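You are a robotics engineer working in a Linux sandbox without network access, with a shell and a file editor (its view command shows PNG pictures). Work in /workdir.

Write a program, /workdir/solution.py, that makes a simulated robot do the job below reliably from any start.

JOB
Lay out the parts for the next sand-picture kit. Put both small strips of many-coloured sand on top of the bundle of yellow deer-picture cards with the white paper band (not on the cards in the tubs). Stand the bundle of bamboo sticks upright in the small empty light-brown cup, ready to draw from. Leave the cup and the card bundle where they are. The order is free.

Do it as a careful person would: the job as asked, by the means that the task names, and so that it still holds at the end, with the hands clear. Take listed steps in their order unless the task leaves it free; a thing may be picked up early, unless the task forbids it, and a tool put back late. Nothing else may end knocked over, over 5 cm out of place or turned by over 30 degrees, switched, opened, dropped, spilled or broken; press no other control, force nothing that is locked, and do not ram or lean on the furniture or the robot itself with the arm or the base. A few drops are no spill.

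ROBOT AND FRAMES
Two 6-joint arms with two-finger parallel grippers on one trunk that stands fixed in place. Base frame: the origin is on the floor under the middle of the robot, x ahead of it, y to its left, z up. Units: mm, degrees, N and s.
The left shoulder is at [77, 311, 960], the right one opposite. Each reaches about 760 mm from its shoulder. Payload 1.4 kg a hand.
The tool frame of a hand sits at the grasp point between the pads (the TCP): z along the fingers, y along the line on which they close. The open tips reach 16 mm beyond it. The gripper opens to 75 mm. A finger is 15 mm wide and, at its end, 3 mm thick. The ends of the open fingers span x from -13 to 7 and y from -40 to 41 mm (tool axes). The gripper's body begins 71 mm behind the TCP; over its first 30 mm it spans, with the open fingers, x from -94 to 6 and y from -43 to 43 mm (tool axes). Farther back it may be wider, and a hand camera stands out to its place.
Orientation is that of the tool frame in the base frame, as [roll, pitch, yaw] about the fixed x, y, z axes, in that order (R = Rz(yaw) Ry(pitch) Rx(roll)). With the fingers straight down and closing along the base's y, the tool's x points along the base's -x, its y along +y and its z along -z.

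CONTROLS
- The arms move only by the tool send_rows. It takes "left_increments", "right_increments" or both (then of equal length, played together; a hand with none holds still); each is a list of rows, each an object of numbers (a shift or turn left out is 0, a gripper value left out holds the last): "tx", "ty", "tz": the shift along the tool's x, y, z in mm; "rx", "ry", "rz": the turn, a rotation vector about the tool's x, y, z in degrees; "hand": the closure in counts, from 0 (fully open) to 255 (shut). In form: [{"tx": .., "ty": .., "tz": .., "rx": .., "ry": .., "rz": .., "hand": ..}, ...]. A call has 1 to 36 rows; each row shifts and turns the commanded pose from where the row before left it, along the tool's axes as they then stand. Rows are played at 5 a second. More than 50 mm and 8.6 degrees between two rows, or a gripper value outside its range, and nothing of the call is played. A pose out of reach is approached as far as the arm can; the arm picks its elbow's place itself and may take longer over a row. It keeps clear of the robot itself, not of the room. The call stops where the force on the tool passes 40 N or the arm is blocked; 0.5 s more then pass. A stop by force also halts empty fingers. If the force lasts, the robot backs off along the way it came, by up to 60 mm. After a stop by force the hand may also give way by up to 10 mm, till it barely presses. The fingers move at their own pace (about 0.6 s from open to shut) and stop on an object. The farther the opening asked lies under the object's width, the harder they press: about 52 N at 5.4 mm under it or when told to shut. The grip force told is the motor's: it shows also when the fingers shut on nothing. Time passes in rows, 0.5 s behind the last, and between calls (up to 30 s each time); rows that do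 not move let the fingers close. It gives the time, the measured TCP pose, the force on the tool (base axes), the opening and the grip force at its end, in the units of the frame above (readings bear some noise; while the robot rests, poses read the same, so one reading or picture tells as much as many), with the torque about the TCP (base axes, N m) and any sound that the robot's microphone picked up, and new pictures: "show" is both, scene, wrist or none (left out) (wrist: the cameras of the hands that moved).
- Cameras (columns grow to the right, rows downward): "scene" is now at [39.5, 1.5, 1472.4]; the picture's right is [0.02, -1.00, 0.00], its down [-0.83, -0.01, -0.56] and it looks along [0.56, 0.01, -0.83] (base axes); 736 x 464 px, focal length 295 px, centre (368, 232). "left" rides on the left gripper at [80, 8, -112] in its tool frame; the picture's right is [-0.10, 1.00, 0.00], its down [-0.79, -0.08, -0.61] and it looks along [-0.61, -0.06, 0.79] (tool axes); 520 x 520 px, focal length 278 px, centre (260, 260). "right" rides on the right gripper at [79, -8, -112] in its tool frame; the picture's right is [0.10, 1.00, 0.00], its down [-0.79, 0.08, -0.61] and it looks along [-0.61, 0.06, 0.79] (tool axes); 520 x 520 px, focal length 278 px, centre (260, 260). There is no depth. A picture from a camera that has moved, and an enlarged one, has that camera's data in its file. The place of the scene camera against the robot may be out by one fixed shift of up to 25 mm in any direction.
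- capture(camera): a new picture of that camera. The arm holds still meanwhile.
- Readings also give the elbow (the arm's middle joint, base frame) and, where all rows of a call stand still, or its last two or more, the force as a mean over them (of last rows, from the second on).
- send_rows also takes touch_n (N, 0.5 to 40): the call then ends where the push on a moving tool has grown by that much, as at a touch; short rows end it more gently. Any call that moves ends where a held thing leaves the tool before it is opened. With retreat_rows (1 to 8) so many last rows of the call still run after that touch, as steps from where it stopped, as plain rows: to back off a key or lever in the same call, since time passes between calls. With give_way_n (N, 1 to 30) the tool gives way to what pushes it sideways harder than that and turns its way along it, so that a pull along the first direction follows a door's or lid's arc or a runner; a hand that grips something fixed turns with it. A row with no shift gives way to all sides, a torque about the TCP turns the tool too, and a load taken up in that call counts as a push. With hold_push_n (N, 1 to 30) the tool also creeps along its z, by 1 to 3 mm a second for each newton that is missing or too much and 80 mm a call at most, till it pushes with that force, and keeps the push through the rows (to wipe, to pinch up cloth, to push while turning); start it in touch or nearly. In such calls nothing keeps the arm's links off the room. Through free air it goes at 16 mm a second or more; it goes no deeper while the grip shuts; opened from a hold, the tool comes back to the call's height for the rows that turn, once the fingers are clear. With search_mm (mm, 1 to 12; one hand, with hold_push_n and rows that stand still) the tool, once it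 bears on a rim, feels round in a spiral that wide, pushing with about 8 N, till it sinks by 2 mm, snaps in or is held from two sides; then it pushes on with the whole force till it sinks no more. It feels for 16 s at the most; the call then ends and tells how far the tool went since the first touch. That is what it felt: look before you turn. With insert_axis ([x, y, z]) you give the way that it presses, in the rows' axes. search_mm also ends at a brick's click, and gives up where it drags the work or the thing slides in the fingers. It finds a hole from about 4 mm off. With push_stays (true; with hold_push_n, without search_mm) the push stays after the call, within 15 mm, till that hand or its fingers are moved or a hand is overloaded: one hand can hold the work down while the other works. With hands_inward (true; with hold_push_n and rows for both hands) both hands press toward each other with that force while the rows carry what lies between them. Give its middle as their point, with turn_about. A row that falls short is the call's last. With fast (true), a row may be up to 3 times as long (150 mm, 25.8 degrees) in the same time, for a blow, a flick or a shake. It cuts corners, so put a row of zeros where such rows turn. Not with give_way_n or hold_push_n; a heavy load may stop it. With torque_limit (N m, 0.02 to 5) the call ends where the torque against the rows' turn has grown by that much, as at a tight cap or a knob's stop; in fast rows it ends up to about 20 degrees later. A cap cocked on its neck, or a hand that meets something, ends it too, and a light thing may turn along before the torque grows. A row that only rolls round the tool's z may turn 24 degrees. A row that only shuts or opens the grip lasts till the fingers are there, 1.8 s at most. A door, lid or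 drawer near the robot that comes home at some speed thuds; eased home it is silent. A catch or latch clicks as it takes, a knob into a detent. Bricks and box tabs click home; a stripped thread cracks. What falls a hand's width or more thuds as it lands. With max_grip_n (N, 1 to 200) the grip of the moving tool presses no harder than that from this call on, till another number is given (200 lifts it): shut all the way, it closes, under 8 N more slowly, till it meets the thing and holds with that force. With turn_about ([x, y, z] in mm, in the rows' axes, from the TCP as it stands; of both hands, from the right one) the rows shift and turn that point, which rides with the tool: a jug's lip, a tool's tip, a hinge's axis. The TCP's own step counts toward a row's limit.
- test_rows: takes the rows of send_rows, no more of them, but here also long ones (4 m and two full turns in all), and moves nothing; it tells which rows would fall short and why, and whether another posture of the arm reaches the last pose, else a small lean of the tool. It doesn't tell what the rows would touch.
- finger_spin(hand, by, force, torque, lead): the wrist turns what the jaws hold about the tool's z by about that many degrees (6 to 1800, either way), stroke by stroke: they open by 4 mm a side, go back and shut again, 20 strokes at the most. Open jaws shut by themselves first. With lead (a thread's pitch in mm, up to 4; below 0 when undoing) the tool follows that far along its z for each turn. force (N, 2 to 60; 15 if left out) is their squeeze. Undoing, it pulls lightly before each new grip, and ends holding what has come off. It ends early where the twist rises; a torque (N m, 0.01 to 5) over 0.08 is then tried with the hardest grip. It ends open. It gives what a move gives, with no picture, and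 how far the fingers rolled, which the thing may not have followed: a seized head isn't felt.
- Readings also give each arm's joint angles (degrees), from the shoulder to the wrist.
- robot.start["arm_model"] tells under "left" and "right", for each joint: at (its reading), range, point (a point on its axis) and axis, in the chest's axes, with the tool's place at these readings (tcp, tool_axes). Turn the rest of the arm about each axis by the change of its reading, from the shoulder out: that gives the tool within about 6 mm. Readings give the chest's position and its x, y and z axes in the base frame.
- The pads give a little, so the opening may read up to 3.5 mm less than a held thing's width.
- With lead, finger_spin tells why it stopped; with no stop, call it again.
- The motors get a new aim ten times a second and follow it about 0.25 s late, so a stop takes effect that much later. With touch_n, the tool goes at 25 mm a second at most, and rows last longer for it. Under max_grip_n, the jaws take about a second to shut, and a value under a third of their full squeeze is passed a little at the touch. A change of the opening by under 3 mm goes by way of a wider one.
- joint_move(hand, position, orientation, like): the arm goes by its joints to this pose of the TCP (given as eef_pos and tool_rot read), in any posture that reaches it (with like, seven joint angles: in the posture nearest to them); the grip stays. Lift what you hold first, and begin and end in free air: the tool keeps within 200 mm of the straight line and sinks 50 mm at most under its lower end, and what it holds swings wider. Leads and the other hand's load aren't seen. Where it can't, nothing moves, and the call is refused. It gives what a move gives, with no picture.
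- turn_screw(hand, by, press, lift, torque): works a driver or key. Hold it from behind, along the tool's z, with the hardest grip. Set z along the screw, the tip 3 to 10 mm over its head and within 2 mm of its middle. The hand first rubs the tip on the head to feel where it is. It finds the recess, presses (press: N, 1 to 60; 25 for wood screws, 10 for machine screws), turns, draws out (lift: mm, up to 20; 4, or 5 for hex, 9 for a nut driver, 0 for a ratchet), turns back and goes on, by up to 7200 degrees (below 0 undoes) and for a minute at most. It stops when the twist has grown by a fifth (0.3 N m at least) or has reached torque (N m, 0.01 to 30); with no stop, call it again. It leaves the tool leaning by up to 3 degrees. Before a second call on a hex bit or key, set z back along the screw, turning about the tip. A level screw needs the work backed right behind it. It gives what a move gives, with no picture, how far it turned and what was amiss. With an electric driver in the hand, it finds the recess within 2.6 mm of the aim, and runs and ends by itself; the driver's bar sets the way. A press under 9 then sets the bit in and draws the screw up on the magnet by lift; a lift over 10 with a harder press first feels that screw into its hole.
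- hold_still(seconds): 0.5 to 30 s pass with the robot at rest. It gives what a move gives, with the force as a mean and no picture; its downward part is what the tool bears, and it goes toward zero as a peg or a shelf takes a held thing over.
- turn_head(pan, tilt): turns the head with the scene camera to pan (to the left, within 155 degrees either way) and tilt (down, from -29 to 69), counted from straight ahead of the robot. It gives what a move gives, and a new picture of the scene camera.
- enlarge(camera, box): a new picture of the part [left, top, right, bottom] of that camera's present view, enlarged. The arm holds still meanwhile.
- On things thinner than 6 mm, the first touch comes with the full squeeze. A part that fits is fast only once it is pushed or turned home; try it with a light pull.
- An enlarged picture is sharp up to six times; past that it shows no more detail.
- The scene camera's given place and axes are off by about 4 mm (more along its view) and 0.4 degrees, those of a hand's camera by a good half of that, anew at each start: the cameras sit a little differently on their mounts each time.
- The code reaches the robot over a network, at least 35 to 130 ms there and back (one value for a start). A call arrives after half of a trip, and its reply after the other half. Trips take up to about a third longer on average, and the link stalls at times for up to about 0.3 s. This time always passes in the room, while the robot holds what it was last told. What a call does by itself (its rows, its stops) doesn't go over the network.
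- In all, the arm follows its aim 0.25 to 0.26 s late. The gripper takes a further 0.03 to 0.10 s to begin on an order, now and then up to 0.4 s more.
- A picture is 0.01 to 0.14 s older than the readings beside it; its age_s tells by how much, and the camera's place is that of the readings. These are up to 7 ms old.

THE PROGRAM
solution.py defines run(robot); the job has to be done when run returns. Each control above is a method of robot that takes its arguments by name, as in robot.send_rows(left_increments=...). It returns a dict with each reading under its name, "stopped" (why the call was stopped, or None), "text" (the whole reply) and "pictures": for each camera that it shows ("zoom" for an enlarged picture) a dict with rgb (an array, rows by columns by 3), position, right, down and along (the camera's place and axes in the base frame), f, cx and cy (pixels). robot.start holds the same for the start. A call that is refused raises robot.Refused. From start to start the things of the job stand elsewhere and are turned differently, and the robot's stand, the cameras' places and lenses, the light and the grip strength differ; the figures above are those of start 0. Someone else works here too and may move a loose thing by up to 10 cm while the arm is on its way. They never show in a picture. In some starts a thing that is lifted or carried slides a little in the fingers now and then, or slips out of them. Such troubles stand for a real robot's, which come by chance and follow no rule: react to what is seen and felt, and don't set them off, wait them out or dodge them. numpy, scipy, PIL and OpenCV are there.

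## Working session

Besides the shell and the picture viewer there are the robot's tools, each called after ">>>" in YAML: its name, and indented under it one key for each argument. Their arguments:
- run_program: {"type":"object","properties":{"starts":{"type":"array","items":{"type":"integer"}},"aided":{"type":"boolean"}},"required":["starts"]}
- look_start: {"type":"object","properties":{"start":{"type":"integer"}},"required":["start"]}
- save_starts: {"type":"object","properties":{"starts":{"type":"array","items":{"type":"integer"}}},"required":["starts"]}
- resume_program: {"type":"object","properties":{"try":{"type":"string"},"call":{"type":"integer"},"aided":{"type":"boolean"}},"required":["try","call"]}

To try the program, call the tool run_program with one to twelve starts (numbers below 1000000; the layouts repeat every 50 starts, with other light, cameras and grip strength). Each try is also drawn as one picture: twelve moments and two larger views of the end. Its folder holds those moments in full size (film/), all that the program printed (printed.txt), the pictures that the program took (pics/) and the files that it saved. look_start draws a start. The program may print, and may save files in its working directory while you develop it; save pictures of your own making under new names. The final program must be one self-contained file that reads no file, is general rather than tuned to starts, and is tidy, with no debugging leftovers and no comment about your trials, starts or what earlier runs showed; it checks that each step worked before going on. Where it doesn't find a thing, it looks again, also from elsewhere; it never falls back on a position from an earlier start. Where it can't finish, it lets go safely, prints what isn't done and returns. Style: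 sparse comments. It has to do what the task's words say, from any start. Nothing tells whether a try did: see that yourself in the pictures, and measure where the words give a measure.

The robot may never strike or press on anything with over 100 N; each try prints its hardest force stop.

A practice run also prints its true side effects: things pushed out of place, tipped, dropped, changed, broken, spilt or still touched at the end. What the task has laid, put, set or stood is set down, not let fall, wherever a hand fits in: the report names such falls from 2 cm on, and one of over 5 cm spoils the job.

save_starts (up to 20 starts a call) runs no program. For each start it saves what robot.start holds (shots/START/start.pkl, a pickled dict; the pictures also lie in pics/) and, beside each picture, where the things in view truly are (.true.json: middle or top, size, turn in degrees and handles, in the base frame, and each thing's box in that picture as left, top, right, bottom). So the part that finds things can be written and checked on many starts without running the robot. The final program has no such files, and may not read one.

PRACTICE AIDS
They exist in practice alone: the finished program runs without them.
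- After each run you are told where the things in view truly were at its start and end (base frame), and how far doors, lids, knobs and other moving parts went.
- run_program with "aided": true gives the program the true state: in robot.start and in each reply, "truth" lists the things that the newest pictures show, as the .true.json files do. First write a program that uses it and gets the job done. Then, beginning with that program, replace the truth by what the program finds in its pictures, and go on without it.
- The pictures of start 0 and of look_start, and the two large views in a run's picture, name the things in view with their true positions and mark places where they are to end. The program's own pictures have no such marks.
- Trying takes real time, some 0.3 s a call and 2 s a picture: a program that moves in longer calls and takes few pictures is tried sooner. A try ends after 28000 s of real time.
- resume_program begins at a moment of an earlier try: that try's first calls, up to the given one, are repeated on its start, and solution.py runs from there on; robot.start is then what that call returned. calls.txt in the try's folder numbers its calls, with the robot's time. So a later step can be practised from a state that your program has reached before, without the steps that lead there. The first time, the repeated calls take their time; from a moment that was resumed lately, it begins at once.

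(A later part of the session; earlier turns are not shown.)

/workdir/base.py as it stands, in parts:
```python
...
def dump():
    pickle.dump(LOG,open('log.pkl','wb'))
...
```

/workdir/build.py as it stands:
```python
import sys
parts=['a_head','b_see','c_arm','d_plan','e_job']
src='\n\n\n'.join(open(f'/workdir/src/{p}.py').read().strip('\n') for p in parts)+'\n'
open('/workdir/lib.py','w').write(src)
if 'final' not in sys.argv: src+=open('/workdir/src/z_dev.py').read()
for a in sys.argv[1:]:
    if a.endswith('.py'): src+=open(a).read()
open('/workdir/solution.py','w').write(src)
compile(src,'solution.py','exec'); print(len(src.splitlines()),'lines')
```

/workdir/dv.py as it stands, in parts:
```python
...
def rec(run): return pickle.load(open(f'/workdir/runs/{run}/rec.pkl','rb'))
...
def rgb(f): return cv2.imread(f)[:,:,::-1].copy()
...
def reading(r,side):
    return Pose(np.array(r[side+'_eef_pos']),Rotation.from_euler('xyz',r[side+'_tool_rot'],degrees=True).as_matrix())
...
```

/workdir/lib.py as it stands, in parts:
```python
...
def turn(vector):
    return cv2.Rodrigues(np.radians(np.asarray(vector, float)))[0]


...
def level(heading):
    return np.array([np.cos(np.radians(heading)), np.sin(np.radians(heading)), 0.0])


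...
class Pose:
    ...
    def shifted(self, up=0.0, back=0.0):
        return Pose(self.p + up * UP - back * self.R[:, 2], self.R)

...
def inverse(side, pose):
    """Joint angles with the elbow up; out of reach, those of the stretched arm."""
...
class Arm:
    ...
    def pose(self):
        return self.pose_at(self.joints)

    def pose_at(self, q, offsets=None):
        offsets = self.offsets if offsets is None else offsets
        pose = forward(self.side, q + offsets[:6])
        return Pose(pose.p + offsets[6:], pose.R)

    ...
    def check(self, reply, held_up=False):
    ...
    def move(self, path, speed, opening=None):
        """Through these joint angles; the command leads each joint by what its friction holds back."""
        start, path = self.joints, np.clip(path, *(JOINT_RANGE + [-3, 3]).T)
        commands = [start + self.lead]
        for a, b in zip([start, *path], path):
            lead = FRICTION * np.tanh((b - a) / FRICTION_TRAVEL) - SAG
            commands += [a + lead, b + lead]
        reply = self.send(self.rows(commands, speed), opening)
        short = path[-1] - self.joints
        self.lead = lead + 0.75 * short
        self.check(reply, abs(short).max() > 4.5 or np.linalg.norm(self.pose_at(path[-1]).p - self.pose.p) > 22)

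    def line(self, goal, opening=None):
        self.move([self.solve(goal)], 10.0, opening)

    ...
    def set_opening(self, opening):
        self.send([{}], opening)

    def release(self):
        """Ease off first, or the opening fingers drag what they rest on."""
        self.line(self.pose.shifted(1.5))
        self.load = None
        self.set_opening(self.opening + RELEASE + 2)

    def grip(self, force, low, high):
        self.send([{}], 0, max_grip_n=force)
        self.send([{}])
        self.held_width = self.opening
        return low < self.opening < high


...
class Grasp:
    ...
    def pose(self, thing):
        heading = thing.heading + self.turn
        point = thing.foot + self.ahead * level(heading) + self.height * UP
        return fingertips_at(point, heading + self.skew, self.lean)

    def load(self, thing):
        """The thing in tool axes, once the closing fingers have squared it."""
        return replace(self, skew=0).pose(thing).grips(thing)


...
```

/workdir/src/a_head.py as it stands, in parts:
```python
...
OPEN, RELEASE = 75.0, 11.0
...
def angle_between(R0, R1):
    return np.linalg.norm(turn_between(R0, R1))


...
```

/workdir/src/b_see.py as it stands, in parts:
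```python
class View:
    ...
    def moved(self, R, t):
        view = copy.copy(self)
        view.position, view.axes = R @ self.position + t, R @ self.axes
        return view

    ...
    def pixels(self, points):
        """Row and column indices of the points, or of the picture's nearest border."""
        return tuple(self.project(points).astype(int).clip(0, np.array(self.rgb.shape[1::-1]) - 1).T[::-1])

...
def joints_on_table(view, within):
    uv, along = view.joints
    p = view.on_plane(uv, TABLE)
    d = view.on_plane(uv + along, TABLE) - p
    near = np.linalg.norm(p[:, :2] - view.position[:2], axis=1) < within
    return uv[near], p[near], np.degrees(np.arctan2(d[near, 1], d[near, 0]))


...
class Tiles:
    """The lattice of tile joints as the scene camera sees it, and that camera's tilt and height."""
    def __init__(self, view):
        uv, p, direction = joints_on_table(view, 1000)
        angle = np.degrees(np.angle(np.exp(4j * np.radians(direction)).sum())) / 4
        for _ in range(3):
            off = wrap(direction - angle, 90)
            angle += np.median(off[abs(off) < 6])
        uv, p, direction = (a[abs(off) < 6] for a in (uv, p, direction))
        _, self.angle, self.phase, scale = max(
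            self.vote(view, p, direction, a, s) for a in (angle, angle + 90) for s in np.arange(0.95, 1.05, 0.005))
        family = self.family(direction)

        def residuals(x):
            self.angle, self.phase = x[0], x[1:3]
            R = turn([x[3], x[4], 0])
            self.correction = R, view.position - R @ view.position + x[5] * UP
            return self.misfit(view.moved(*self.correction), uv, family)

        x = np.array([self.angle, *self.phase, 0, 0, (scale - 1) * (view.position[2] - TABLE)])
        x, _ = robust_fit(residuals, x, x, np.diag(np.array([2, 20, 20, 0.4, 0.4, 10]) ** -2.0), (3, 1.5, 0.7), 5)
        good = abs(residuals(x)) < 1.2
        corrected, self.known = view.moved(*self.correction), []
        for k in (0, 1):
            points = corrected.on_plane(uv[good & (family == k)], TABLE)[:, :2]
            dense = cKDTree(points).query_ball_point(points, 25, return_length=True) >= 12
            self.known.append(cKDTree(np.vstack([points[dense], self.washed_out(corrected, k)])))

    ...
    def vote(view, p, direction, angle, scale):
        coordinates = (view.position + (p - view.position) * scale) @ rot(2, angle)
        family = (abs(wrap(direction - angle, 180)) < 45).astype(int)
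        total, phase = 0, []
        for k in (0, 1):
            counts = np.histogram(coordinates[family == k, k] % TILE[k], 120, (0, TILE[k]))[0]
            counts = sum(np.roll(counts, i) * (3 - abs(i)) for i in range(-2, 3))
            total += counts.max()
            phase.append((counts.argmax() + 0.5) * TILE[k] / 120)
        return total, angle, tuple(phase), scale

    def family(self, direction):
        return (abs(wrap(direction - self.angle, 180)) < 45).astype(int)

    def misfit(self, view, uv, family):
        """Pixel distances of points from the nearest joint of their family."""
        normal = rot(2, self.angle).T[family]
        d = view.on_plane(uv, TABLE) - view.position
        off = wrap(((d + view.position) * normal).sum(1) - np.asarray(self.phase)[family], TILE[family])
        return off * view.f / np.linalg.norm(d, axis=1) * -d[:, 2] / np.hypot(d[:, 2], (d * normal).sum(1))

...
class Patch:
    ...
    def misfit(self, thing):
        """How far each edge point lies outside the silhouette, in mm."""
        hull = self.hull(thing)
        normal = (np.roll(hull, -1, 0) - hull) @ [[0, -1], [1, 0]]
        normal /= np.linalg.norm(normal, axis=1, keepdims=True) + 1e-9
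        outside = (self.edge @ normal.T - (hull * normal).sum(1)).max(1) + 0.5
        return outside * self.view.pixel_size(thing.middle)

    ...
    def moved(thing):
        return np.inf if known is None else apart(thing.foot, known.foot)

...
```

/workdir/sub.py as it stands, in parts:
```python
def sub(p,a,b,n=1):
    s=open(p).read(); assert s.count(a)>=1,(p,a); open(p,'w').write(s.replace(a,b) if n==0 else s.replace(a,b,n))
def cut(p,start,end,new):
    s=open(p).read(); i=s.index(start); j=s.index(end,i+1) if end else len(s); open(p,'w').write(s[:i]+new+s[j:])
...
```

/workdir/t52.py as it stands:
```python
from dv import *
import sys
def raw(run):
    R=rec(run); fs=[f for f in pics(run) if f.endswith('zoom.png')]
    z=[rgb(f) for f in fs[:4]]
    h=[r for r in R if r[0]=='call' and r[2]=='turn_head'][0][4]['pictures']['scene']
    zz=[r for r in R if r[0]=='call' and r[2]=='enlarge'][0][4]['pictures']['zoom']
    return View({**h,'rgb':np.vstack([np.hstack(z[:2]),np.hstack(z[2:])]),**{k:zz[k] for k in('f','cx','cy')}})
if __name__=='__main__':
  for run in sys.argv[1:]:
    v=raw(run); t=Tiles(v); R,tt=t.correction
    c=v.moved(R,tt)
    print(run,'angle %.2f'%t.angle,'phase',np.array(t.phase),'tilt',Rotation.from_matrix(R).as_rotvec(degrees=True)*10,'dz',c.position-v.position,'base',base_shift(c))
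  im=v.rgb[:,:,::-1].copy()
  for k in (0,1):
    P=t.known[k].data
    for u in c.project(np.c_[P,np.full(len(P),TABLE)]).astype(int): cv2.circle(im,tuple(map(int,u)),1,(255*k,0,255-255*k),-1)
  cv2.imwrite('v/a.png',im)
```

View /workdir/v/a.png

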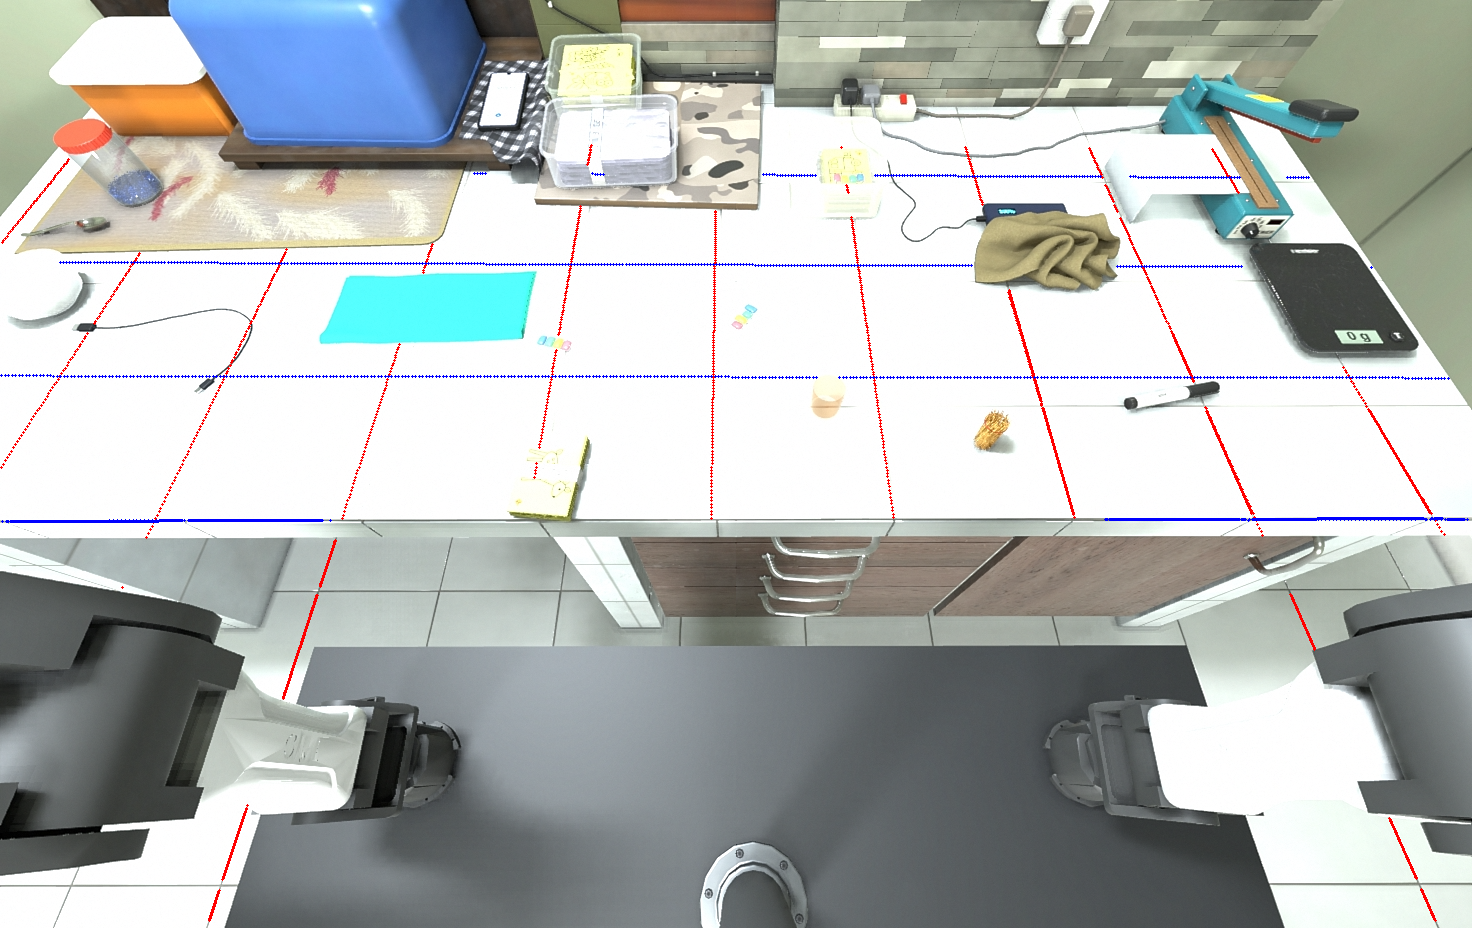

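```bash
cd /workdir; cat > t53.py <<'EOF'
from t52 import *
from multiprocessing import Pool
def work(run):
    try: v=raw(run)
    except Exception as e: return run,None
    t=Tiles(v); R,tt=t.correction; c=v.moved(R,tt)
    uv,p,d=joints_on_table(c,1000); f=t.family(d); good=abs(t.misfit(c,uv,f))<1.2
    return run,(t.angle,*t.phase,*Rotation.from_matrix(R).as_rotvec(degrees=True)[:2],(c.position-v.position)[2],(good&(f==0)).sum(),(good&(f==1)).sum(),(v.rgb.min(2)>250).mean())
if __name__=='__main__':
    runs={}
    for r in sorted(glob.glob('runs/0[2-5]*_start*/rec.pkl')): runs[int(r.split('start')[1].split('/')[0])]=r.split('/')[1]
    with Pool(2) as p: res=p.map(work,[runs[k] for k in sorted(runs,key=lambda k:(k%50,k))])
    pickle.dump(res,open(sys.argv[1],'wb'))
    for r,x in res:
        if x: print(r,' '.join('%.2f'%a for a in x))
EOF
time python3 t53.py /tmp/lat0.pkl > /tmp/lat0.txt; wc -l /tmp/lat0.txt; awk '{print $1,$2,$7,$8,$9,$10}' /tmp/lat0.txt | column -c 200 | cut -c1-200
```

```text
86 /tmp/lat0.txt
real	0m28.935s
user	0m52.112s
sys	0m2.962s
bash: column: command not found
```

```bash
cd /workdir; awk '{split($1,a,"start"); printf "%s a%.0f dz%.0f %d/%d g%s | ", a[2],$2,$7,$8,$9,$10; if(NR%4==0) print ""}' /tmp/lat0.txt
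```

```text
100 a0 dz-3 2370/2183 g0.00 | 200 a0 dz9 2336/2272 g0.16 | 1 a45 dz1 2049/2580 g0.00 | 101 a45 dz2 2088/2682 g0.00 | 
2 a-0 dz3 2690/2839 g0.00 | 102 a-0 dz5 2589/2704 g0.00 | 103 a-0 dz-11 1990/2384 g0.00 | 153 a0 dz4 2155/2516 g0.00 | 
104 a0 dz-1 2467/2312 g0.00 | 154 a-0 dz4 2706/2776 g0.00 | 1004 a-0 dz4 2434/2307 g0.00 | 105 a45 dz-1 2268/2340 g0.00 | 
56 a-0 dz0 2414/2811 g0.00 | 106 a-0 dz1 2429/2528 g0.00 | 156 a-0 dz0 2740/2976 g0.00 | 7 a0 dz3 2429/2569 g0.00 | 
57 a-0 dz-6 2329/2482 g0.00 | 107 a-0 dz5 2580/2728 g0.00 | 157 a0 dz5 2482/2564 g0.00 | 207 a0 dz10 2597/2835 g0.00 | 
108 a-0 dz-2 2303/2707 g0.00 | 158 a0 dz3 2616/2772 g0.00 | 59 a0 dz1 2363/2356 g0.00 | 109 a-0 dz5 2260/2235 g0.00 | 
159 a-0 dz10 2700/2947 g0.00 | 10 a0 dz3 2493/2629 g0.06 | 60 a-0 dz3 2525/2850 g0.00 | 110 a1 dz8 2459/2839 g0.00 | 
160 a-0 dz-1 2507/2979 g0.00 | 11 a-0 dz6 2196/2296 g0.05 | 61 a-0 dz-0 2688/2374 g0.00 | 111 a0 dz5 2890/2666 g0.00 | 
161 a-0 dz-4 2394/2395 g0.01 | 62 a-0 dz5 2456/2552 g0.00 | 112 a0 dz2 2607/2842 g0.00 | 63 a0 dz-3 2914/3191 g0.00 | 
113 a-0 dz2 2733/2656 g0.00 | 1013 a-0 dz6 2923/2996 g0.21 | 14 a-0 dz1 2314/2622 g0.00 | 64 a0 dz7 2553/2970 g0.00 | 
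114 a-0 dz1 2117/2501 g0.00 | 164 a0 dz-3 2326/2542 g0.00 | 1064 a0 dz7 2377/2594 g0.00 | 65 a-0 dz3 2717/3051 g0.00 | 
115 a-0 dz-1 2706/2867 g0.00 | 16 a0 dz3 1962/2174 g0.00 | 66 a-0 dz-3 2783/2672 g0.00 | 116 a0 dz-2 2112/2297 g0.00 | 
67 a0 dz2 1778/2223 g0.00 | 117 a-0 dz-2 1989/2211 g0.00 | 167 a-0 dz1 1939/2194 g0.00 | 217 a90 dz16 1098/753 g0.36 | 
18 a-0 dz3 2795/3148 g0.00 | 68 a-0 dz3 2831/3218 g0.00 | 118 a-0 dz6 2677/2788 g0.00 | 69 a0 dz-2 2538/2826 g0.05 | 
119 a-0 dz5 2187/2750 g0.00 | 1019 a0 dz1 2196/2565 g0.10 | 70 a-0 dz-1 2699/2807 g0.00 | 120 a-0 dz2 2453/2381 g0.00 | 
170 a-0 dz2 2224/2632 g0.00 | 21 a-0 dz-8 2648/2717 g0.00 | 121 a-0 dz4 2798/2865 g0.00 | 72 a-0 dz6 2652/2364 g0.00 | 
122 a-0 dz-2 2609/2827 g0.00 | 172 a0 dz0 2603/2789 g0.00 | 123 a0 dz7 2399/2678 g0.00 | 173 a0 dz3 2236/2592 g0.00 | 
24 a-0 dz7 2606/2463 g0.00 | 124 a-0 dz2 2820/2781 g0.00 | 125 a0 dz13 2543/2747 g0.00 | 26 a45 dz1 1672/2081 g0.00 | 
126 a45 dz-1 2183/2162 g0.00 | 127 a-0 dz-2 2084/2227 g0.00 | 128 a0 dz2 2603/2693 g0.00 | 1078 a-0 dz3 2679/2888 g0.00 | 
129 a0 dz-0 2632/2807 g0.00 | 1033 a0 dz5 2809/2923 g0.10 | 84 a-0 dz3 2259/2333 g0.00 | 87 a1 dz2 2315/2789 g0.00 | 
91 a0 dz2 2730/2764 g0.00 | 92 a0 dz-1 2042/2403 g0.00 | 95 a0 dz6 1821/2095 g0.00 | 145 a0 dz2 1799/2091 g0.00 | 
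1047 a45 dz-3 2701/2445 g0.00 | 99 a0 dz-1 2326/2561 g0.00 | 
```

```bash
cd /workdir; cat > t54.py <<'EOF'
from t52 import *
v=raw(sys.argv[1])
im=(v.rgb[:,:,::-1]*0.8).astype(np.uint8)
uv,p,d=joints_on_table(v,1000)
for u in uv.astype(int): im[u[1],u[0]]=(0,0,255)
cv2.imwrite('v/a.png',im[100:700])
print(v.rgb[515:528,200],v.rgb[515:528,1200],v.rgb[400:412,1300],v.rgb[400:412,950])
EOF
python3 t54.py 054_start217 | tr -d '\n' | sed 's/\]\] /]]\n/g'
```

```text
[[255 253 254] [255 255 255] [255 254 255] [255 255 255] [255 255 255] [190 194 188] [211 214 210] [255 255 255] [255 255 255] [255 255 255] [255 255 255] [255 255 255] [255 255 255]]
[[255 255 255] [255 255 255] [255 255 255] [184 185 175] [169 173 162] [162 167 160] [255 255 255] [255 255 255] [254 254 254] [255 254 254] [255 254 254] [255 255 254] [255 255 255]]
[[255 255 254] [255 255 255] [255 255 255] [255 255 255] [254 255 253] [232 237 229] [237 242 234] [255 255 253] [255 255 255] [255 255 255] [255 255 255] [253 254 253]]
[[255 255 255] [255 255 255] [254 254 254] [255 254 254] [255 255 254] [255 255 255] [255 255 254] [255 255 255] [254 254 253] [254 253 254] [255 255 255] [255 255 255]]
```

View /workdir/v/a.png

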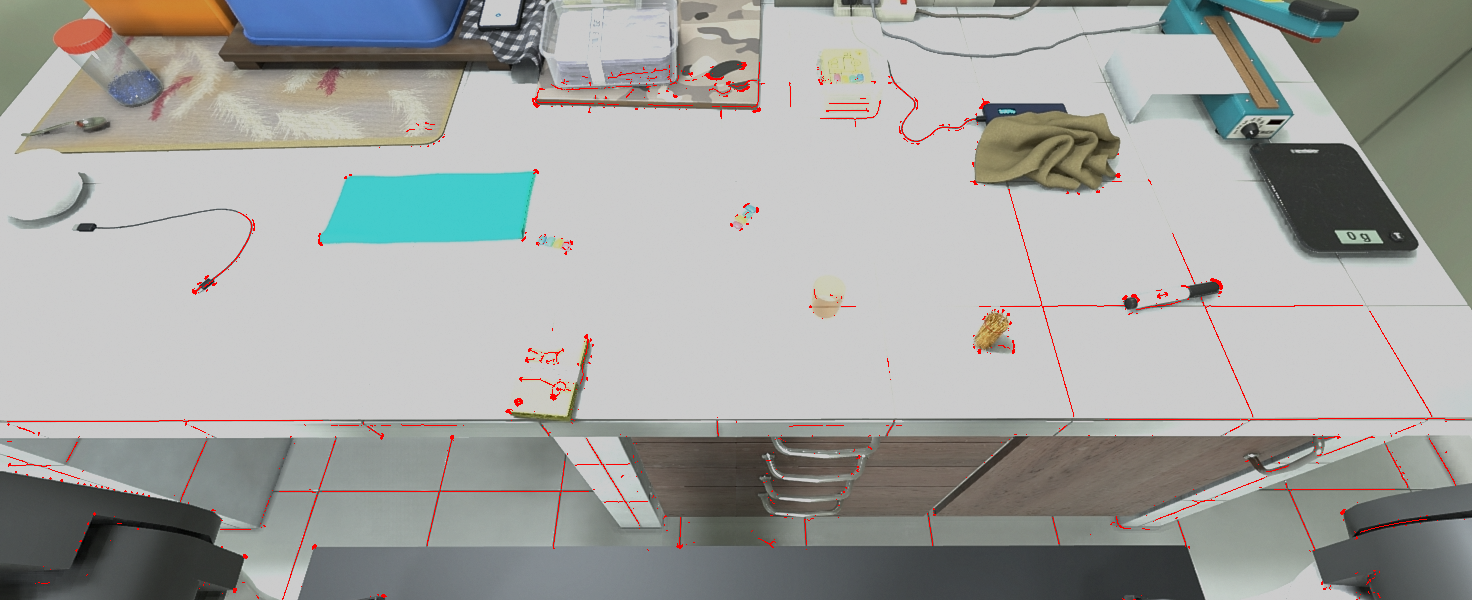

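```bash
cd /workdir; cat > t55.py <<'EOF'
from dv import *
out=[]
for f in sorted(glob.glob('runs/0[2-5]*_start*/rec.pkl')):
    R=pickle.load(open(f,'rb'))
    calls={r[1]:r for r in R if r[0]=='call'}
    for r in R:
        if r[0]=='move' and 'release' in r[2] and r[1]+1 in calls:
            c=calls[r[1]+1]; k=[k for k in c[3] if k.endswith('_increments')]
            if not k or 'hand' not in c[3][k[0]][0]: continue
            side=k[0].split('_')[0]; want=75*(1-c[3][k[0]][0]['hand']/255)
            out.append((c[4][side+'_opening']-want,want,f.split('/')[1],r[1],r[2][-30:]))
out.sort(); print(len(out))
for o in out[:14]+out[-2:]: print('%.1f %.1f'%o[:2],*o[2:])
R=rec('054_start207')
for r in R:
    if r[0]=='call' and 75<=r[1]<=77:
        print(r[1],r[2],len(r[3].get('left_increments',[])),r[4]['left_eef_pos'],r[4]['left_joint angles'],r[4]['left_ft_force'],r[4]['text'][:300])
        if r[1]==76: print([[round(v,1) for v in x.values()] for x in r[3]['left_increments']])
EOF
python3 t55.py; grep -l "held up" runs/0[2-5]*/log.txt
```

```text
335
-10.3 41.8 054_start217 45 work>bring>put>release>line
-0.6 34.4 031_start115 113 work>bring>put>release>line
-0.6 34.7 023_start18 97 rk>bring>_put>put>release>line
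-0.6 34.7 025_start102 88 work>bring>put>release>line
-0.6 39.7 023_start24 138 rk>bring>_put>put>release>line
-0.5 42.6 038_start99 30 work>bring>put>release>line
-0.5 64.4 029_start117 58 work>bring>put>release>line
-0.5 34.4 032_start128 86 work>bring>put>release>line
-0.5 34.4 039_start60 84 work>bring>put>release>line
-0.5 34.7 020_start66 59 work>bring>put>release>line
-0.5 34.7 033_start160 70 rk>bring>_put>put>release>line
-0.5 41.5 020_start65 29 work>bring>put>release>line
-0.5 41.8 053_start1033 29 work>bring>put>release>line
-0.4 42.9 021_start114 30 work>bring>put>release>line
0.9 42.6 039_start92 30 work>bring>put>release>line
1.0 42.6 020_start66 34 work>bring>put>release>line
75 send_rows 1 [589.3, 138.0, 887.2] [16.1, 47.6, 0.0, 61.4, 40.0, 83.5, -14.1] [-6.8, 2.3, -0.9] clock: 145.9
left_eef_pos: [589.3, 138.0, 887.2]
left_tool_rot: [177.9, 31.6, 147.4]
left_ft_force: [-6.8, 2.3, -0.9]
left_mean force: [-6.43, 1.52, -0.71]
left_wrist_torque: [0.06, -0.02, 0.08]
left_opening: 75.1
left_grip_force: 0.0
left_joint angles: [16.1, 47.6, 0.0, 61.4, 40.0, 83.5, -14.1]
lef
76 send_rows 4 [659.9, 103.5, 818.1] [17.2, 71.3, 0.0, 34.3, 37.7, 83.2, -12.3] [-11.1, 3.4, -0.2] clock: 148.1
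left_eef_pos: [659.9, 103.5, 818.1]
left_tool_rot: [177.6, 37.1, 147.5]
left_ft_force: [-11.1, 3.4, -0.2]
left_wrist_torque: [0.06, 0.0, -0.01]
left_opening: 75.1
left_grip_force: 0.1
left_joint angles: [17.2, 71.3, 0.0, 34.3, 37.7, 83.2, -12.3]
left_elbow: [318.0, 220.4, 1044.0]
right_
[[-6.3, -1.4, 13.0, -0.1, -0.4, -0.4], [-15.2, 2.2, 34.5, -0.1, -1.9, -0.1], [-8.1, -0.0, 36.9, -0.1, -2.1, -0.1], [-0.6, -1.0, 18.9, -0.0, -1.1, -0.0]]
77 joint_move 0 [660.8, 104.0, 819.8] [17.1, 71.3, 0.0, 33.9, 37.9, 83.2, -12.3] [4.6, -0.2, 0.3] clock: 148.9
left_eef_pos: [660.8, 104.0, 819.8]
left_tool_rot: [177.4, 37.3, 147.4]
left_ft_force: [4.6, -0.2, 0.3]
left_wrist_torque: [0.03, 0.02, -0.02]
left_opening: 75.1
left_grip_force: 0.1
left_joint angles: [17.1, 71.3, 0.0, 33.9, 37.9, 83.2, -12.3]
left_elbow: [318.0, 220.4, 1044.0]
right_e
runs/038_start95/log.txt
runs/039_start72/log.txt
runs/054_start207/log.txt
runs/054_start217/log.txt
```

```bash
cd /workdir; cat > t56.py <<'EOF'
from dv import *
for run in ('054_start207','039_start72','038_start95'):
    R=rec(run); calls=[r for r in R if r[0]=='call']
    for i,c in enumerate(calls):
        if c[2]=='joint_move':
            side=c[3]['hand']; prev=calls[i-1]; 
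            before=[x for x in calls[:i-1] if side+'_eef_pos' in x[4]][-1]
            cmd=reading(before[4],side)
            for x in prev[3].get(side+'_increments',[]):
                g=lambda *k:np.array([x.get(i,0) for i in k])
                cmd=Pose(cmd.p+cmd.R@g('tx','ty','tz'),cmd.R@turn(g('rx','ry','rz')))
            print(run,prev[1],'approx cmd',inverse(side,cmd),'read',inverse(side,reading(prev[4],side)),cmd.p-reading(prev[4],side).p)
EOF
python3 t56.py; grep -n "held up" -B4 runs/039_start72/log.txt runs/038_start95/log.txt | cut -c1-220
```

```text
054_start207 76 approx cmd [-17.8  73.2  30.6  39.5   6.4  11.5] read [-17.2  71.4  34.1  37.9   6.8  12.2] [ 0.9 -6.4 -0.8]
039_start72 50 approx cmd [ -25.3   73.9   45.2   22.9  -10.6 -102.9] read [ -24.8   74.    46.7   18.   -10.3 -103.1] [-9.9 -0.7 -2. ]
039_start72 104 approx cmd [ 27.5  52.7  77.6   8.8   9.4 102.6] read [ 27.6  53.9  77.9  10.6   9.4 102.6] [ 9.7  4.1 20.3]
039_start72 129 approx cmd [ -29.9   49.3   76.3   28.    -8.7 -106.7] read [ -30.1   50.8   76.2   30.    -8.8 -106.7] [10.4 -3.8 17.8]
038_start95 136 approx cmd [-21.5  63.7  34.3  55.8  11.2  16.4] read [-21.9  63.5  32.7  56.9  10.8  15.8] [ 0.1  3.6 -9.1]
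runs/039_start72/log.txt-86- 47 t80 l bring>draw_nearer>touch_down>lower>line  via0 p[682.3  10.1 777.1] err[ 0.  -0.  -1.1] tip4.8 F[ 6.9 -4.3 -1. ] o0.3
runs/039_start72/log.txt-87-     lowered to -1.1
runs/039_start72/log.txt-88- 48 t80 l bring>draw_nearer>touch_down>line        via0 p[683.4   8.6 775.2] err[ 1.  -1.5  3. ] tip2.9 F[-0.9  1.   1. ] o0.3
runs/039_start72/log.txt-89- 49 t82 l bring>draw_nearer>touch_down>line        via0 p[685.6   7.3 774.6] err[ 2.2 -1.4  6.9] tip2.4 F[-0.6  0.1  3.1] o0.3
runs/039_start72/log.txt:90:  !! SETBACK in move the left arm did not get there: held up
--
runs/038_start95/log.txt-240-     find_sticks sticks [ 592.9 -141.   760. ] h0 z[  0.   0. 100.] sc0.85 seen1.07 0.6s
runs/038_start95/log.txt-241-     find_strips ['strip [675.8   3.1 760. ] h-42 z[  0.   0. 100.] sc1.02 seen1.00', 'strip [509.6 190.6 780. ] h150 z[  0.   0. 100.] sc1.00 seen1.00']
runs/038_start95/log.txt-242-     card_slots 266 0.0s
runs/038_start95/log.txt-243-     plan 266 slots ('left', Grasp(cost=4.37190082644628, width=np.float64(23.0), spare=20, turn=0, lean=46, ahead=0, height=0.5, skew=0)) 0.1s
runs/038_start95/log.txt:244:  !! SETBACK in move the left arm did not get there: held up
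```

```bash
cd /workdir; cat > e10.py <<'EOF'
from sub import *
sub(B,'''        uv, p, direction = (a[abs(off) < 6] for a in (uv, p, direction))
''','''        # Unlike the counter's edge, a joint has tiles on both sides.
        left, right = (view.hsv[2][view.pixels(p + 60 * np.array([level(d + side) for d in direction]))]
                       for side in (90, -90))
        uv, p, direction = (a[(abs(off) < 6) & (abs(left - right) < 0.15 * left)] for a in (uv, p, direction))
''')
sub(B,'''        return total, angle, tuple(phase), scale
''','''        return total * (1 - 3 * abs(scale - 1)), angle, tuple(phase), scale
''')
EOF
cp src/b_see.py /tmp/b_see_pre10.py; python3 e10.py; python3 build.py; python3 t53.py /tmp/lat1.pkl > /tmp/lat1.txt; cat > t57.py <<'EOF'
import pickle,numpy as np
np.set_printoptions(precision=2,suppress=True,linewidth=200)
a=dict(pickle.load(open('/tmp/lat0.pkl','rb'))); b=dict(pickle.load(open('/tmp/lat1.pkl','rb')))
D=np.array([np.subtract(b[k],a[k]) for k in a if a[k] and k in b and '217' not in k]); print(len(D),D.mean(0),D.std(0),abs(D).max(0),sep='\n')
print([np.array(b[k]) for k in b if '217' in k])
EOF
python3 t57.py; python3 t52.py 054_start217
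```

```text
1651 lines
85
[-0.    0.03  0.01  0.   -0.   -0.03 -0.53  2.44  0.  ]
[ 0.    0.18  0.11  0.01  0.02  0.21  3.3  23.33  0.  ]
[  0.01   1.08   0.71   0.08   0.09   1.73  27.   216.     0.  ]
[array([  0.03,  24.64,  23.95,   0.01,  -0.19,   0.39, 507.  , 951.  ,   0.36])]
054_start217 angle 0.03 phase [24.6 24. ] tilt [ 0.1 -1.9  0. ] dz [0.  0.  0.4] base [-11.5 -14.5   0. ]
```

View /workdir/v/a.png

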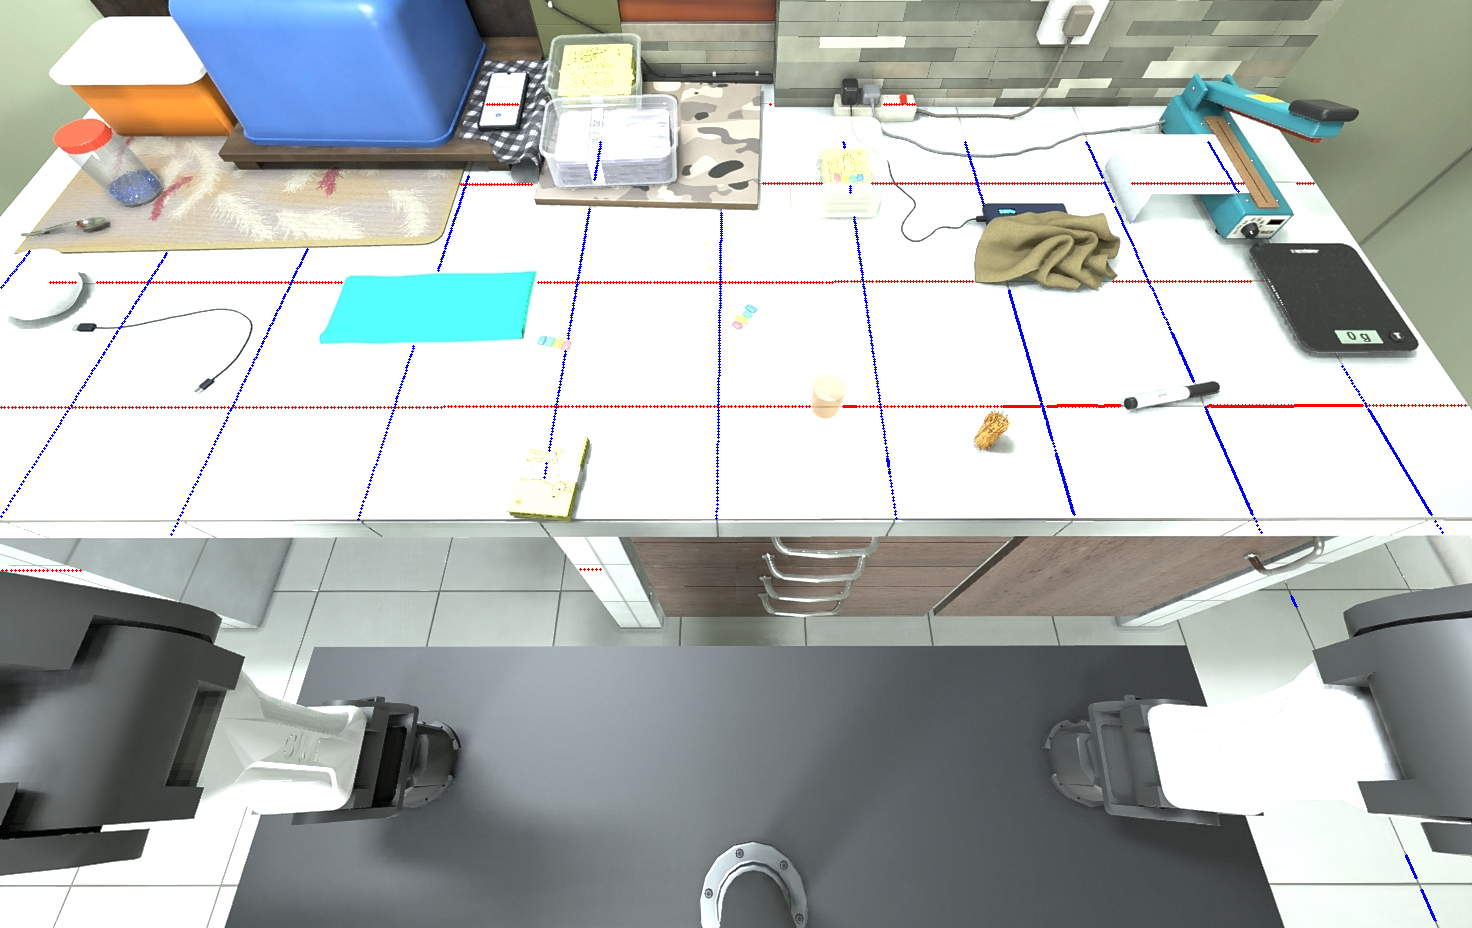

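```bash
cd /workdir; cat > e11.py <<'EOF'
from sub import *
cut(B,"        # Unlike the counter's edge","        family = self.family(direction)\n\n        def residuals",'''        uv, p, direction = (a[abs(off) < 6] for a in (uv, p, direction))
        # Unlike the counter's edge, a joint has tiles on both sides.
        across = 60 * np.array([level(d + 90) for d in direction])
        left, right = view.hsv[2][view.pixels(p + across)], view.hsv[2][view.pixels(p - across)]
        inner = abs(left - right) < 0.15 * left
        ways = product((angle, angle + 90), np.arange(0.95, 1.05, 0.005))
        _, self.angle, self.phase, scale = max(self.vote(view, p[inner], direction[inner], *way) for way in ways)
''')
sub(C,'''        short = path[-1] - self.joints
        self.lead = lead + 0.75 * short
        self.check(reply, abs(short).max() > 4.5 or np.linalg.norm(self.pose_at(path[-1]).p - self.pose.p) > 22)
''','''        goal, reached = self.pose_at(path[-1]), self.pose
        self.lead = lead + 0.75 * (path[-1] - self.joints)
        self.check(reply, angle_between(goal.R, reached.R) > 5.5 or np.linalg.norm(goal.p - reached.p) > 22)
''')
sub(C,'''        """Ease off first, or the opening fingers drag what they rest on."""
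        self.line(self.pose.shifted(1.5))
        self.load = None
        self.set_opening(self.opening + RELEASE + 2)
''','''        """Ease off first, or the opening fingers drag what they rest on; where they are hemmed in, go higher."""
        wide = min(self.opening + RELEASE + 2, OPEN)
        for rise in (1.5, 6, 6):
            if rise > 2:
                self.set_opening(0)
            self.line(self.pose.shifted(rise))
            self.set_opening(wide)
            if self.opening > wide - 4 or self.load is None:
                break
        self.load = None
''')
EOF
cat sub.py; python3 e11.py; python3 build.py; sed -n '/^class Tiles/,/def residuals/p' src/b_see.py src/a_head.py;  python3 t53.py /tmp/lat1.pkl > /tmp/lat1.txt; python3 t57.py
```

```text
def sub(p,a,b,n=1):
    s=open(p).read(); assert s.count(a)>=1,(p,a); open(p,'w').write(s.replace(a,b) if n==0 else s.replace(a,b,n))
def cut(p,start,end,new):
    s=open(p).read(); i=s.index(start); j=s.index(end,i+1) if end else len(s); open(p,'w').write(s[:i]+new+s[j:])
A,B,C,D,J,Z=(f'/workdir/src/{n}.py' for n in ('a_head','b_see','c_arm','d_plan','e_job','z_dev'))
1658 lines
class Tiles:
    """The lattice of tile joints as the scene camera sees it, and that camera's tilt and height."""

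    def __init__(self, view):
        uv, p, direction = joints_on_table(view, 1000)
        angle = np.degrees(np.angle(np.exp(4j * np.radians(direction)).sum())) / 4
        for _ in range(3):
            off = wrap(direction - angle, 90)
            angle += np.median(off[abs(off) < 6])
        uv, p, direction = (a[abs(off) < 6] for a in (uv, p, direction))
        # Unlike the counter's edge, a joint has tiles on both sides.
        across = 60 * np.array([level(d + 90) for d in direction])
        left, right = view.hsv[2][view.pixels(p + across)], view.hsv[2][view.pixels(p - across)]
        inner = abs(left - right) < 0.15 * left
        ways = product((angle, angle + 90), np.arange(0.95, 1.05, 0.005))
        _, self.angle, self.phase, scale = max(self.vote(view, p[inner], direction[inner], *way) for way in ways)
        family = self.family(direction)

        def residuals(x):
85
[ 0.    0.   -0.    0.   -0.   -0.    0.    0.01  0.  ]
[0.   0.01 0.   0.   0.   0.01 0.   0.11 0.  ]
[0.   0.07 0.   0.   0.   0.05 0.   1.   0.  ]
[array([  0.05,  25.33,  23.6 ,  -0.  ,  -0.27,  -0.38, 513.  , 945.  ,   0.36])]
```

```bash
cd /workdir; cat > e12.py <<'EOF'
from sub import *
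cut(C,'        """Ease off first, or','    def grip(self','''        """Ease off first, or the opening fingers drag what they rest on; if they are hemmed in, open higher up."""
        wide = min(self.opening + RELEASE + 2, OPEN)
        self.line(self.pose.shifted(1.5))
        self.set_opening(wide)
        for _ in range(2):
            if self.load is not None and self.opening < wide - 4:
                self.set_opening(0)
                self.line(self.pose.shifted(6))
                self.set_opening(wide)
        self.load = None

''')
EOF
python3 e12.py; cat build.py; cat src/i_rake.py; cat > src/i_deep.py <<'EOF'


UPRIGHT_GRASPS = [replace(g, height=37) for g in UPRIGHT_GRASPS]
EOF
python3 build.py
```

```text
import sys
parts=['a_head','b_see','c_arm','d_plan','e_job']
src='\n\n\n'.join(open(f'/workdir/src/{p}.py').read().strip('\n') for p in parts)+'\n'
open('/workdir/lib.py','w').write(src)
if 'final' not in sys.argv: src+=open('/workdir/src/z_dev.py').read()
for a in sys.argv[1:]:
    if a.endswith('.py'): src+=open(a).read()
open('/workdir/solution.py','w').write(src)
compile(src,'solution.py','exec'); print(len(src.splitlines()),'lines')

# dev only
FAR, SURE_GRASP = 560.0, 2.0
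1658 lines
```

>>> run_program:
  starts: [217,207]
  aided: true

```text
start 217: the program ran to its end; ended at 230 s after 120 calls; force stops 0; side effects: none; picture: runs/055_start217/film.png
truly, at the start (base frame, mm): sand strip middle [625.0, 285.0, 763.0], turned 75.0 degrees; card bundle middle [399.0, 257.0, 770.0], turned 174.0 degrees; sand strip middle [674.0, 2.0, 763.0], turned -35.0 degrees; stick bundle middle [451.0, -321.0, 792.0], turned 30.0 degrees; stick cup top [509.0, -111.0, 764.0], turned -170.0 degrees; stick cup middle [509.0, -111.0, 784.0], turned -170.0 degrees
truly, at the end (base frame, mm): sand strip middle [416.0, 255.0, 783.0], turned 85.0 degrees; card bundle middle [399.0, 257.0, 770.0], turned 174.0 degrees; sand strip middle [368.0, 264.0, 783.0], turned -81.0 degrees; stick bundle middle [507.0, -110.0, 796.0], turned 60.0 degrees; stick cup top [509.0, -111.0, 764.0], turned -170.0 degrees
truly, parts that move: top stock drawer slides from 0 (shut) to 475 (open) mm: 0 at the start, 0 to 0 on the way, 0 at the end; second stock drawer slides from 0 (shut) to 475 (open) mm: 0 at the start, 0 to 0 on the way, 0 at the end

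start 207: the program ran to its end; ended at 168 s after 102 calls; force stops 0; side effects: none; picture: runs/055_start207/film.png
truly, at the start (base frame, mm): sand strip middle [669.0, 97.0, 763.0], turned 150.0 degrees; card bundle middle [410.0, 42.0, 770.0], turned 159.0 degrees; sand strip middle [519.0, -7.0, 763.0], turned -1.0 degrees; stick bundle middle [441.0, -228.0, 792.0], turned 65.0 degrees; stick cup top [499.0, -122.0, 764.0], turned 19.0 degrees; stick cup middle [499.0, -122.0, 784.0], turned 19.0 degrees; top stock drawer middle [490.0, -170.0, 614.0], slid to 0.0 (shut 0.0, open 475.0)
truly, at the end (base frame, mm): sand strip middle [430.0, 37.0, 783.0], turned 68.0 degrees; card bundle middle [410.0, 42.0, 770.0], turned 159.0 degrees; sand strip middle [386.0, 53.0, 783.0], turned 70.0 degrees; stick bundle middle [498.0, -123.0, 796.0], turned 65.0 degrees; stick cup top [499.0, -122.0, 764.0], turned 19.0 degrees
truly, parts that move: top stock drawer slides from 0 (shut) to 475 (open) mm: 0 at the start, 0 to 0 on the way, 0 at the end; second stock drawer slides from 0 (shut) to 475 (open) mm: 0 at the start, 0 to 0 on the way, 0 at the end
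```

```bash
cd /workdir; python3 build.py src/i_deep.py
```

```text
1661 lines
```

>>> run_program:
  starts: [2,14,23]
  aided: true

```text
start 2: the program ran to its end; ended at 153 s after 101 calls; force stops 0; side effects: none; picture: runs/056_start2/film.png
truly, at the start (base frame, mm): sand strip middle [467.0, 140.0, 763.0], turned 112.0 degrees; card bundle middle [443.0, -87.0, 770.0], turned 12.0 degrees; sand strip middle [568.0, -22.0, 763.0], turned 55.0 degrees; stick bundle middle [389.0, -360.0, 792.0], turned 161.0 degrees; stick cup top [347.0, -202.0, 764.0], turned -162.0 degrees; stick cup middle [347.0, -202.0, 784.0], turned -162.0 degrees; green mat middle [548.0, 436.0, 761.0]; small usb plug middle [396.0, 727.0, 763.0], turned -30.0 degrees
truly, at the end (base frame, mm): sand strip middle [465.0, -83.0, 783.0], turned 102.0 degrees; card bundle middle [443.0, -87.0, 770.0], turned 12.0 degrees; sand strip middle [417.0, -99.0, 783.0], turned 103.0 degrees; stick bundle middle [347.0, -203.0, 796.0], turned -171.0 degrees; stick cup top [344.0, -202.0, 764.0], turned -154.0 degrees

start 14: the program ran to its end; ended at 738 s after 288 calls; force stops 0; side effects: stick cup tipped; stick cup on the floor; stick bundle on the floor; stick cup was pushed out of place; stick cup was dropped, not set down; picture: runs/056_start14/film.png
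truly, at the start (base frame, mm): sand strip middle [641.0, 153.0, 763.0], turned 154.0 degrees; card bundle middle [389.0, -31.0, 770.0], turned -116.0 degrees; sand strip middle [647.0, 61.0, 763.0], turned -74.0 degrees; stick bundle middle [423.0, -409.0, 792.0], turned 71.0 degrees; stick cup top [459.0, -266.0, 764.0], turned 160.0 degrees; stick cup middle [459.0, -266.0, 784.0], turned 160.0 degrees; green mat middle [598.0, 436.0, 761.0]; top stock drawer middle [490.0, -170.0, 614.0], slid to 0.0 (shut 0.0, open 475.0); small usb plug middle [446.0, 727.0, 763.0], turned -30.0 degrees
truly, at the end (base frame, mm): sand strip middle [378.0, -42.0, 783.0], turned 153.0 degrees; card bundle middle [389.0, -31.0, 770.0], turned -116.0 degrees; sand strip middle [400.0, -5.0, 783.0], turned -27.0 degrees; stick bundle middle [122.0, -664.0, 32.0], turned -99.0 degrees; stick cup top [-97.0, -591.0, 44.0], turned 89.0 degrees
truly, parts that move: top stock drawer slides from 0 (shut) to 475 (open) mm: 0 at the start, 0 to 0 on the way, 0 at the end; second stock drawer slides from 0 (shut) to 475 (open) mm: 0 at the start, 0 to 0 on the way, 0 at the end
Not done: a cup was not found.
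Not done: a stick bundle was not found.

start 23: the program ran to its end; ended at 154 s after 100 calls; force stops 0; side effects: none; picture: runs/056_start23/film.png
truly, at the start (base frame, mm): sand strip middle [667.0, 157.0, 763.0], turned 73.0 degrees; card bundle middle [452.0, 43.0, 770.0], turned -28.0 degrees; sand strip middle [581.0, 75.0, 763.0], turned 39.0 degrees; stick bundle middle [489.0, -174.0, 792.0], turned -138.0 degrees; stick cup top [384.0, -203.0, 764.0], turned -60.0 degrees; stick cup middle [384.0, -203.0, 784.0], turned -60.0 degrees; small usb plug middle [446.0, 677.0, 763.0], turned -30.0 degrees; green mat middle [598.0, 386.0, 761.0]
truly, at the end (base frame, mm): sand strip middle [463.0, 38.0, 783.0], turned 62.0 degrees; card bundle middle [452.0, 43.0, 770.0], turned -28.0 degrees; sand strip middle [428.0, 58.0, 783.0], turned 62.0 degrees; stick bundle middle [382.0, -203.0, 796.0], turned -138.0 degrees; stick cup top [384.0, -203.0, 764.0], turned -60.0 degrees
truly, parts that move: top stock drawer slides from 0 (shut) to 475 (open) mm: 0 at the start, 0 to 0 on the way, 0 at the end; second stock drawer slides from 0 (shut) to 475 (open) mm: 0 at the start, 0 to 0 on the way, 0 at the end
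```

```bash
cd /workdir; for s in 2 14 23; do echo == $s; grep -v truth runs/056_start$s/log.txt | grep -m1 -B3 -A5 "release" | cut -c1-170; done
```

```text
== 2
 27 t42 r bring>put>lower>line                     via0 p[ 335.6 -220.9  824. ] err[ 0.4 -1.   4.8] tip48.0 F[-2.2 -1.5  4.5] o27.9
 28 t43 r bring>put>lower>line                     via0 p[ 335.2 -220.3  823.4] err[-0.  -0.4  9.1] tip47.4 F[-2.6 -1.5  8.6] o27.9
     lowered to 9.1
 29 t44 r bring>put>release>line                   via0 p[ 334.9 -221.3  824.9] err[-0.3 -1.   0. ] tip48.8 F[ 1.1  0.2 -0.8] o27.9
 31 t47 r bring>put>lift                           via1 p[ 335.7 -221.1  874. ] err[ 0.3  0.3 -1. ] tip98.0 F[-0.2 -1.3 -3.4] o40.8
 32 t51 r survey>park>travel                       via0 p[  43.8 -531.  1036.9] err[ 1.7 -0.8  1.1] tip260.2 F[ 1.9  0.2 -1.7] o40.8
     find_cards cards [ 432.2 -103.3  760. ] h12 z[  0.   0. 100.] sc0.98 seen1.03 0.5s
     find_cup cup [ 334.1 -217.9  760. ] h0 z[  0.   0. 100.] sc0.83 seen1.03 0.3s
     find_sticks sticks [ 340.2 -220.7  760. ] h0 z[  0.   0. 100.] sc0.89 seen1.07 0.3s
== 14
 29 t47 r bring>put>lower>line                     via0 p[ 437.1 -267.   818.7] err[-0.  -0.8  5.1] tip42.7 F[-1.8  0.7  3.3] o28.0
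 30 t48 r bring>put>lower>line                     via0 p[ 436.9 -265.5  818.4] err[-0.2  0.8  4.8] tip42.4 F[-0.5 -0.8  4.7] o28.0
     lowered to 4.8
 31 t49 r bring>put>release>line                   via0 p[ 437.8 -265.1  819.6] err[ 0.9  0.4 -0.3] tip43.6 F[2.1 0.1 0.4] o28.0
 34 t57 r bring>put>release>line                   via0 p[ 440.6 -266.2  827.3] err[ 3.  -1.3  1.4] tip51.3 F[ 9.1  1.3 -2. ] o27.8
 37 t65 r bring>put>release>line                   via0 p[ 441.3 -266.1  832.8] err[ 1.9 -0.3 -1. ] tip56.8 F[-2.5 -0.7 -0.7] o27.9
 39 t72 r bring>put>lift                           via1 p[ 442.3 -265.9  881.2] err[ 0.9  0.  -2. ] tip105.2 F[ 1.2 -0.3 -1.2] o29.3
 40 t76 r survey>park>travel                       via0 p[  27.7 -508.1 1034.9] err[-1.7  2.6  0.3] tip258.3 F[ 1.4 -3.3 -0.2] o29.3
     find_cards cards [369.7 -31.7 760. ] h63 z[  0.   0. 100.] sc0.98 seen1.01 0.5s
== 23
 32 t50 r bring>put>lower>line                     via0 p[ 374.3 -215.8  824.4] err[-0.1 -0.2  5.4] tip47.8 F[0.3 0.9 5.3] o28.5
 33 t51 r bring>put>lower>line                     via0 p[ 374.2 -215.4  824. ] err[-0.2  0.3  9.1] tip47.4 F[2.6 1.  9.2] o28.5
     lowered to 9.1
 34 t52 r bring>put>release>line                   via0 p[ 373.9 -214.5  825.5] err[-0.3  0.9 -0. ] tip48.9 F[-2.9 -1.1 -1.9] o28.5
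 36 t55 r bring>put>lift                           via1 p[ 375.4 -215.   875.9] err[1.  0.  0.2] tip99.3 F[-2.6  0.6 -2.9] o41.6
 37 t59 r survey>park>travel                       via0 p[  24.6 -534.4 1040.1] err[-1.1 -0.8  3.3] tip263.3 F[ 0.8  2.3 -4. ] o41.6
     find_cards cards [445.4  33.3 760. ] h151 z[  0.   0. 100.] sc0.98 seen1.02 0.3s
     find_cup cup [ 378.4 -212.7  760. ] h0 z[  0.   0. 100.] sc0.84 seen1.04 0.4s
     find_sticks sticks [ 380.8 -214.7  760. ] h0 z[  0.   0. 100.] sc0.94 seen1.09 0.3s
```

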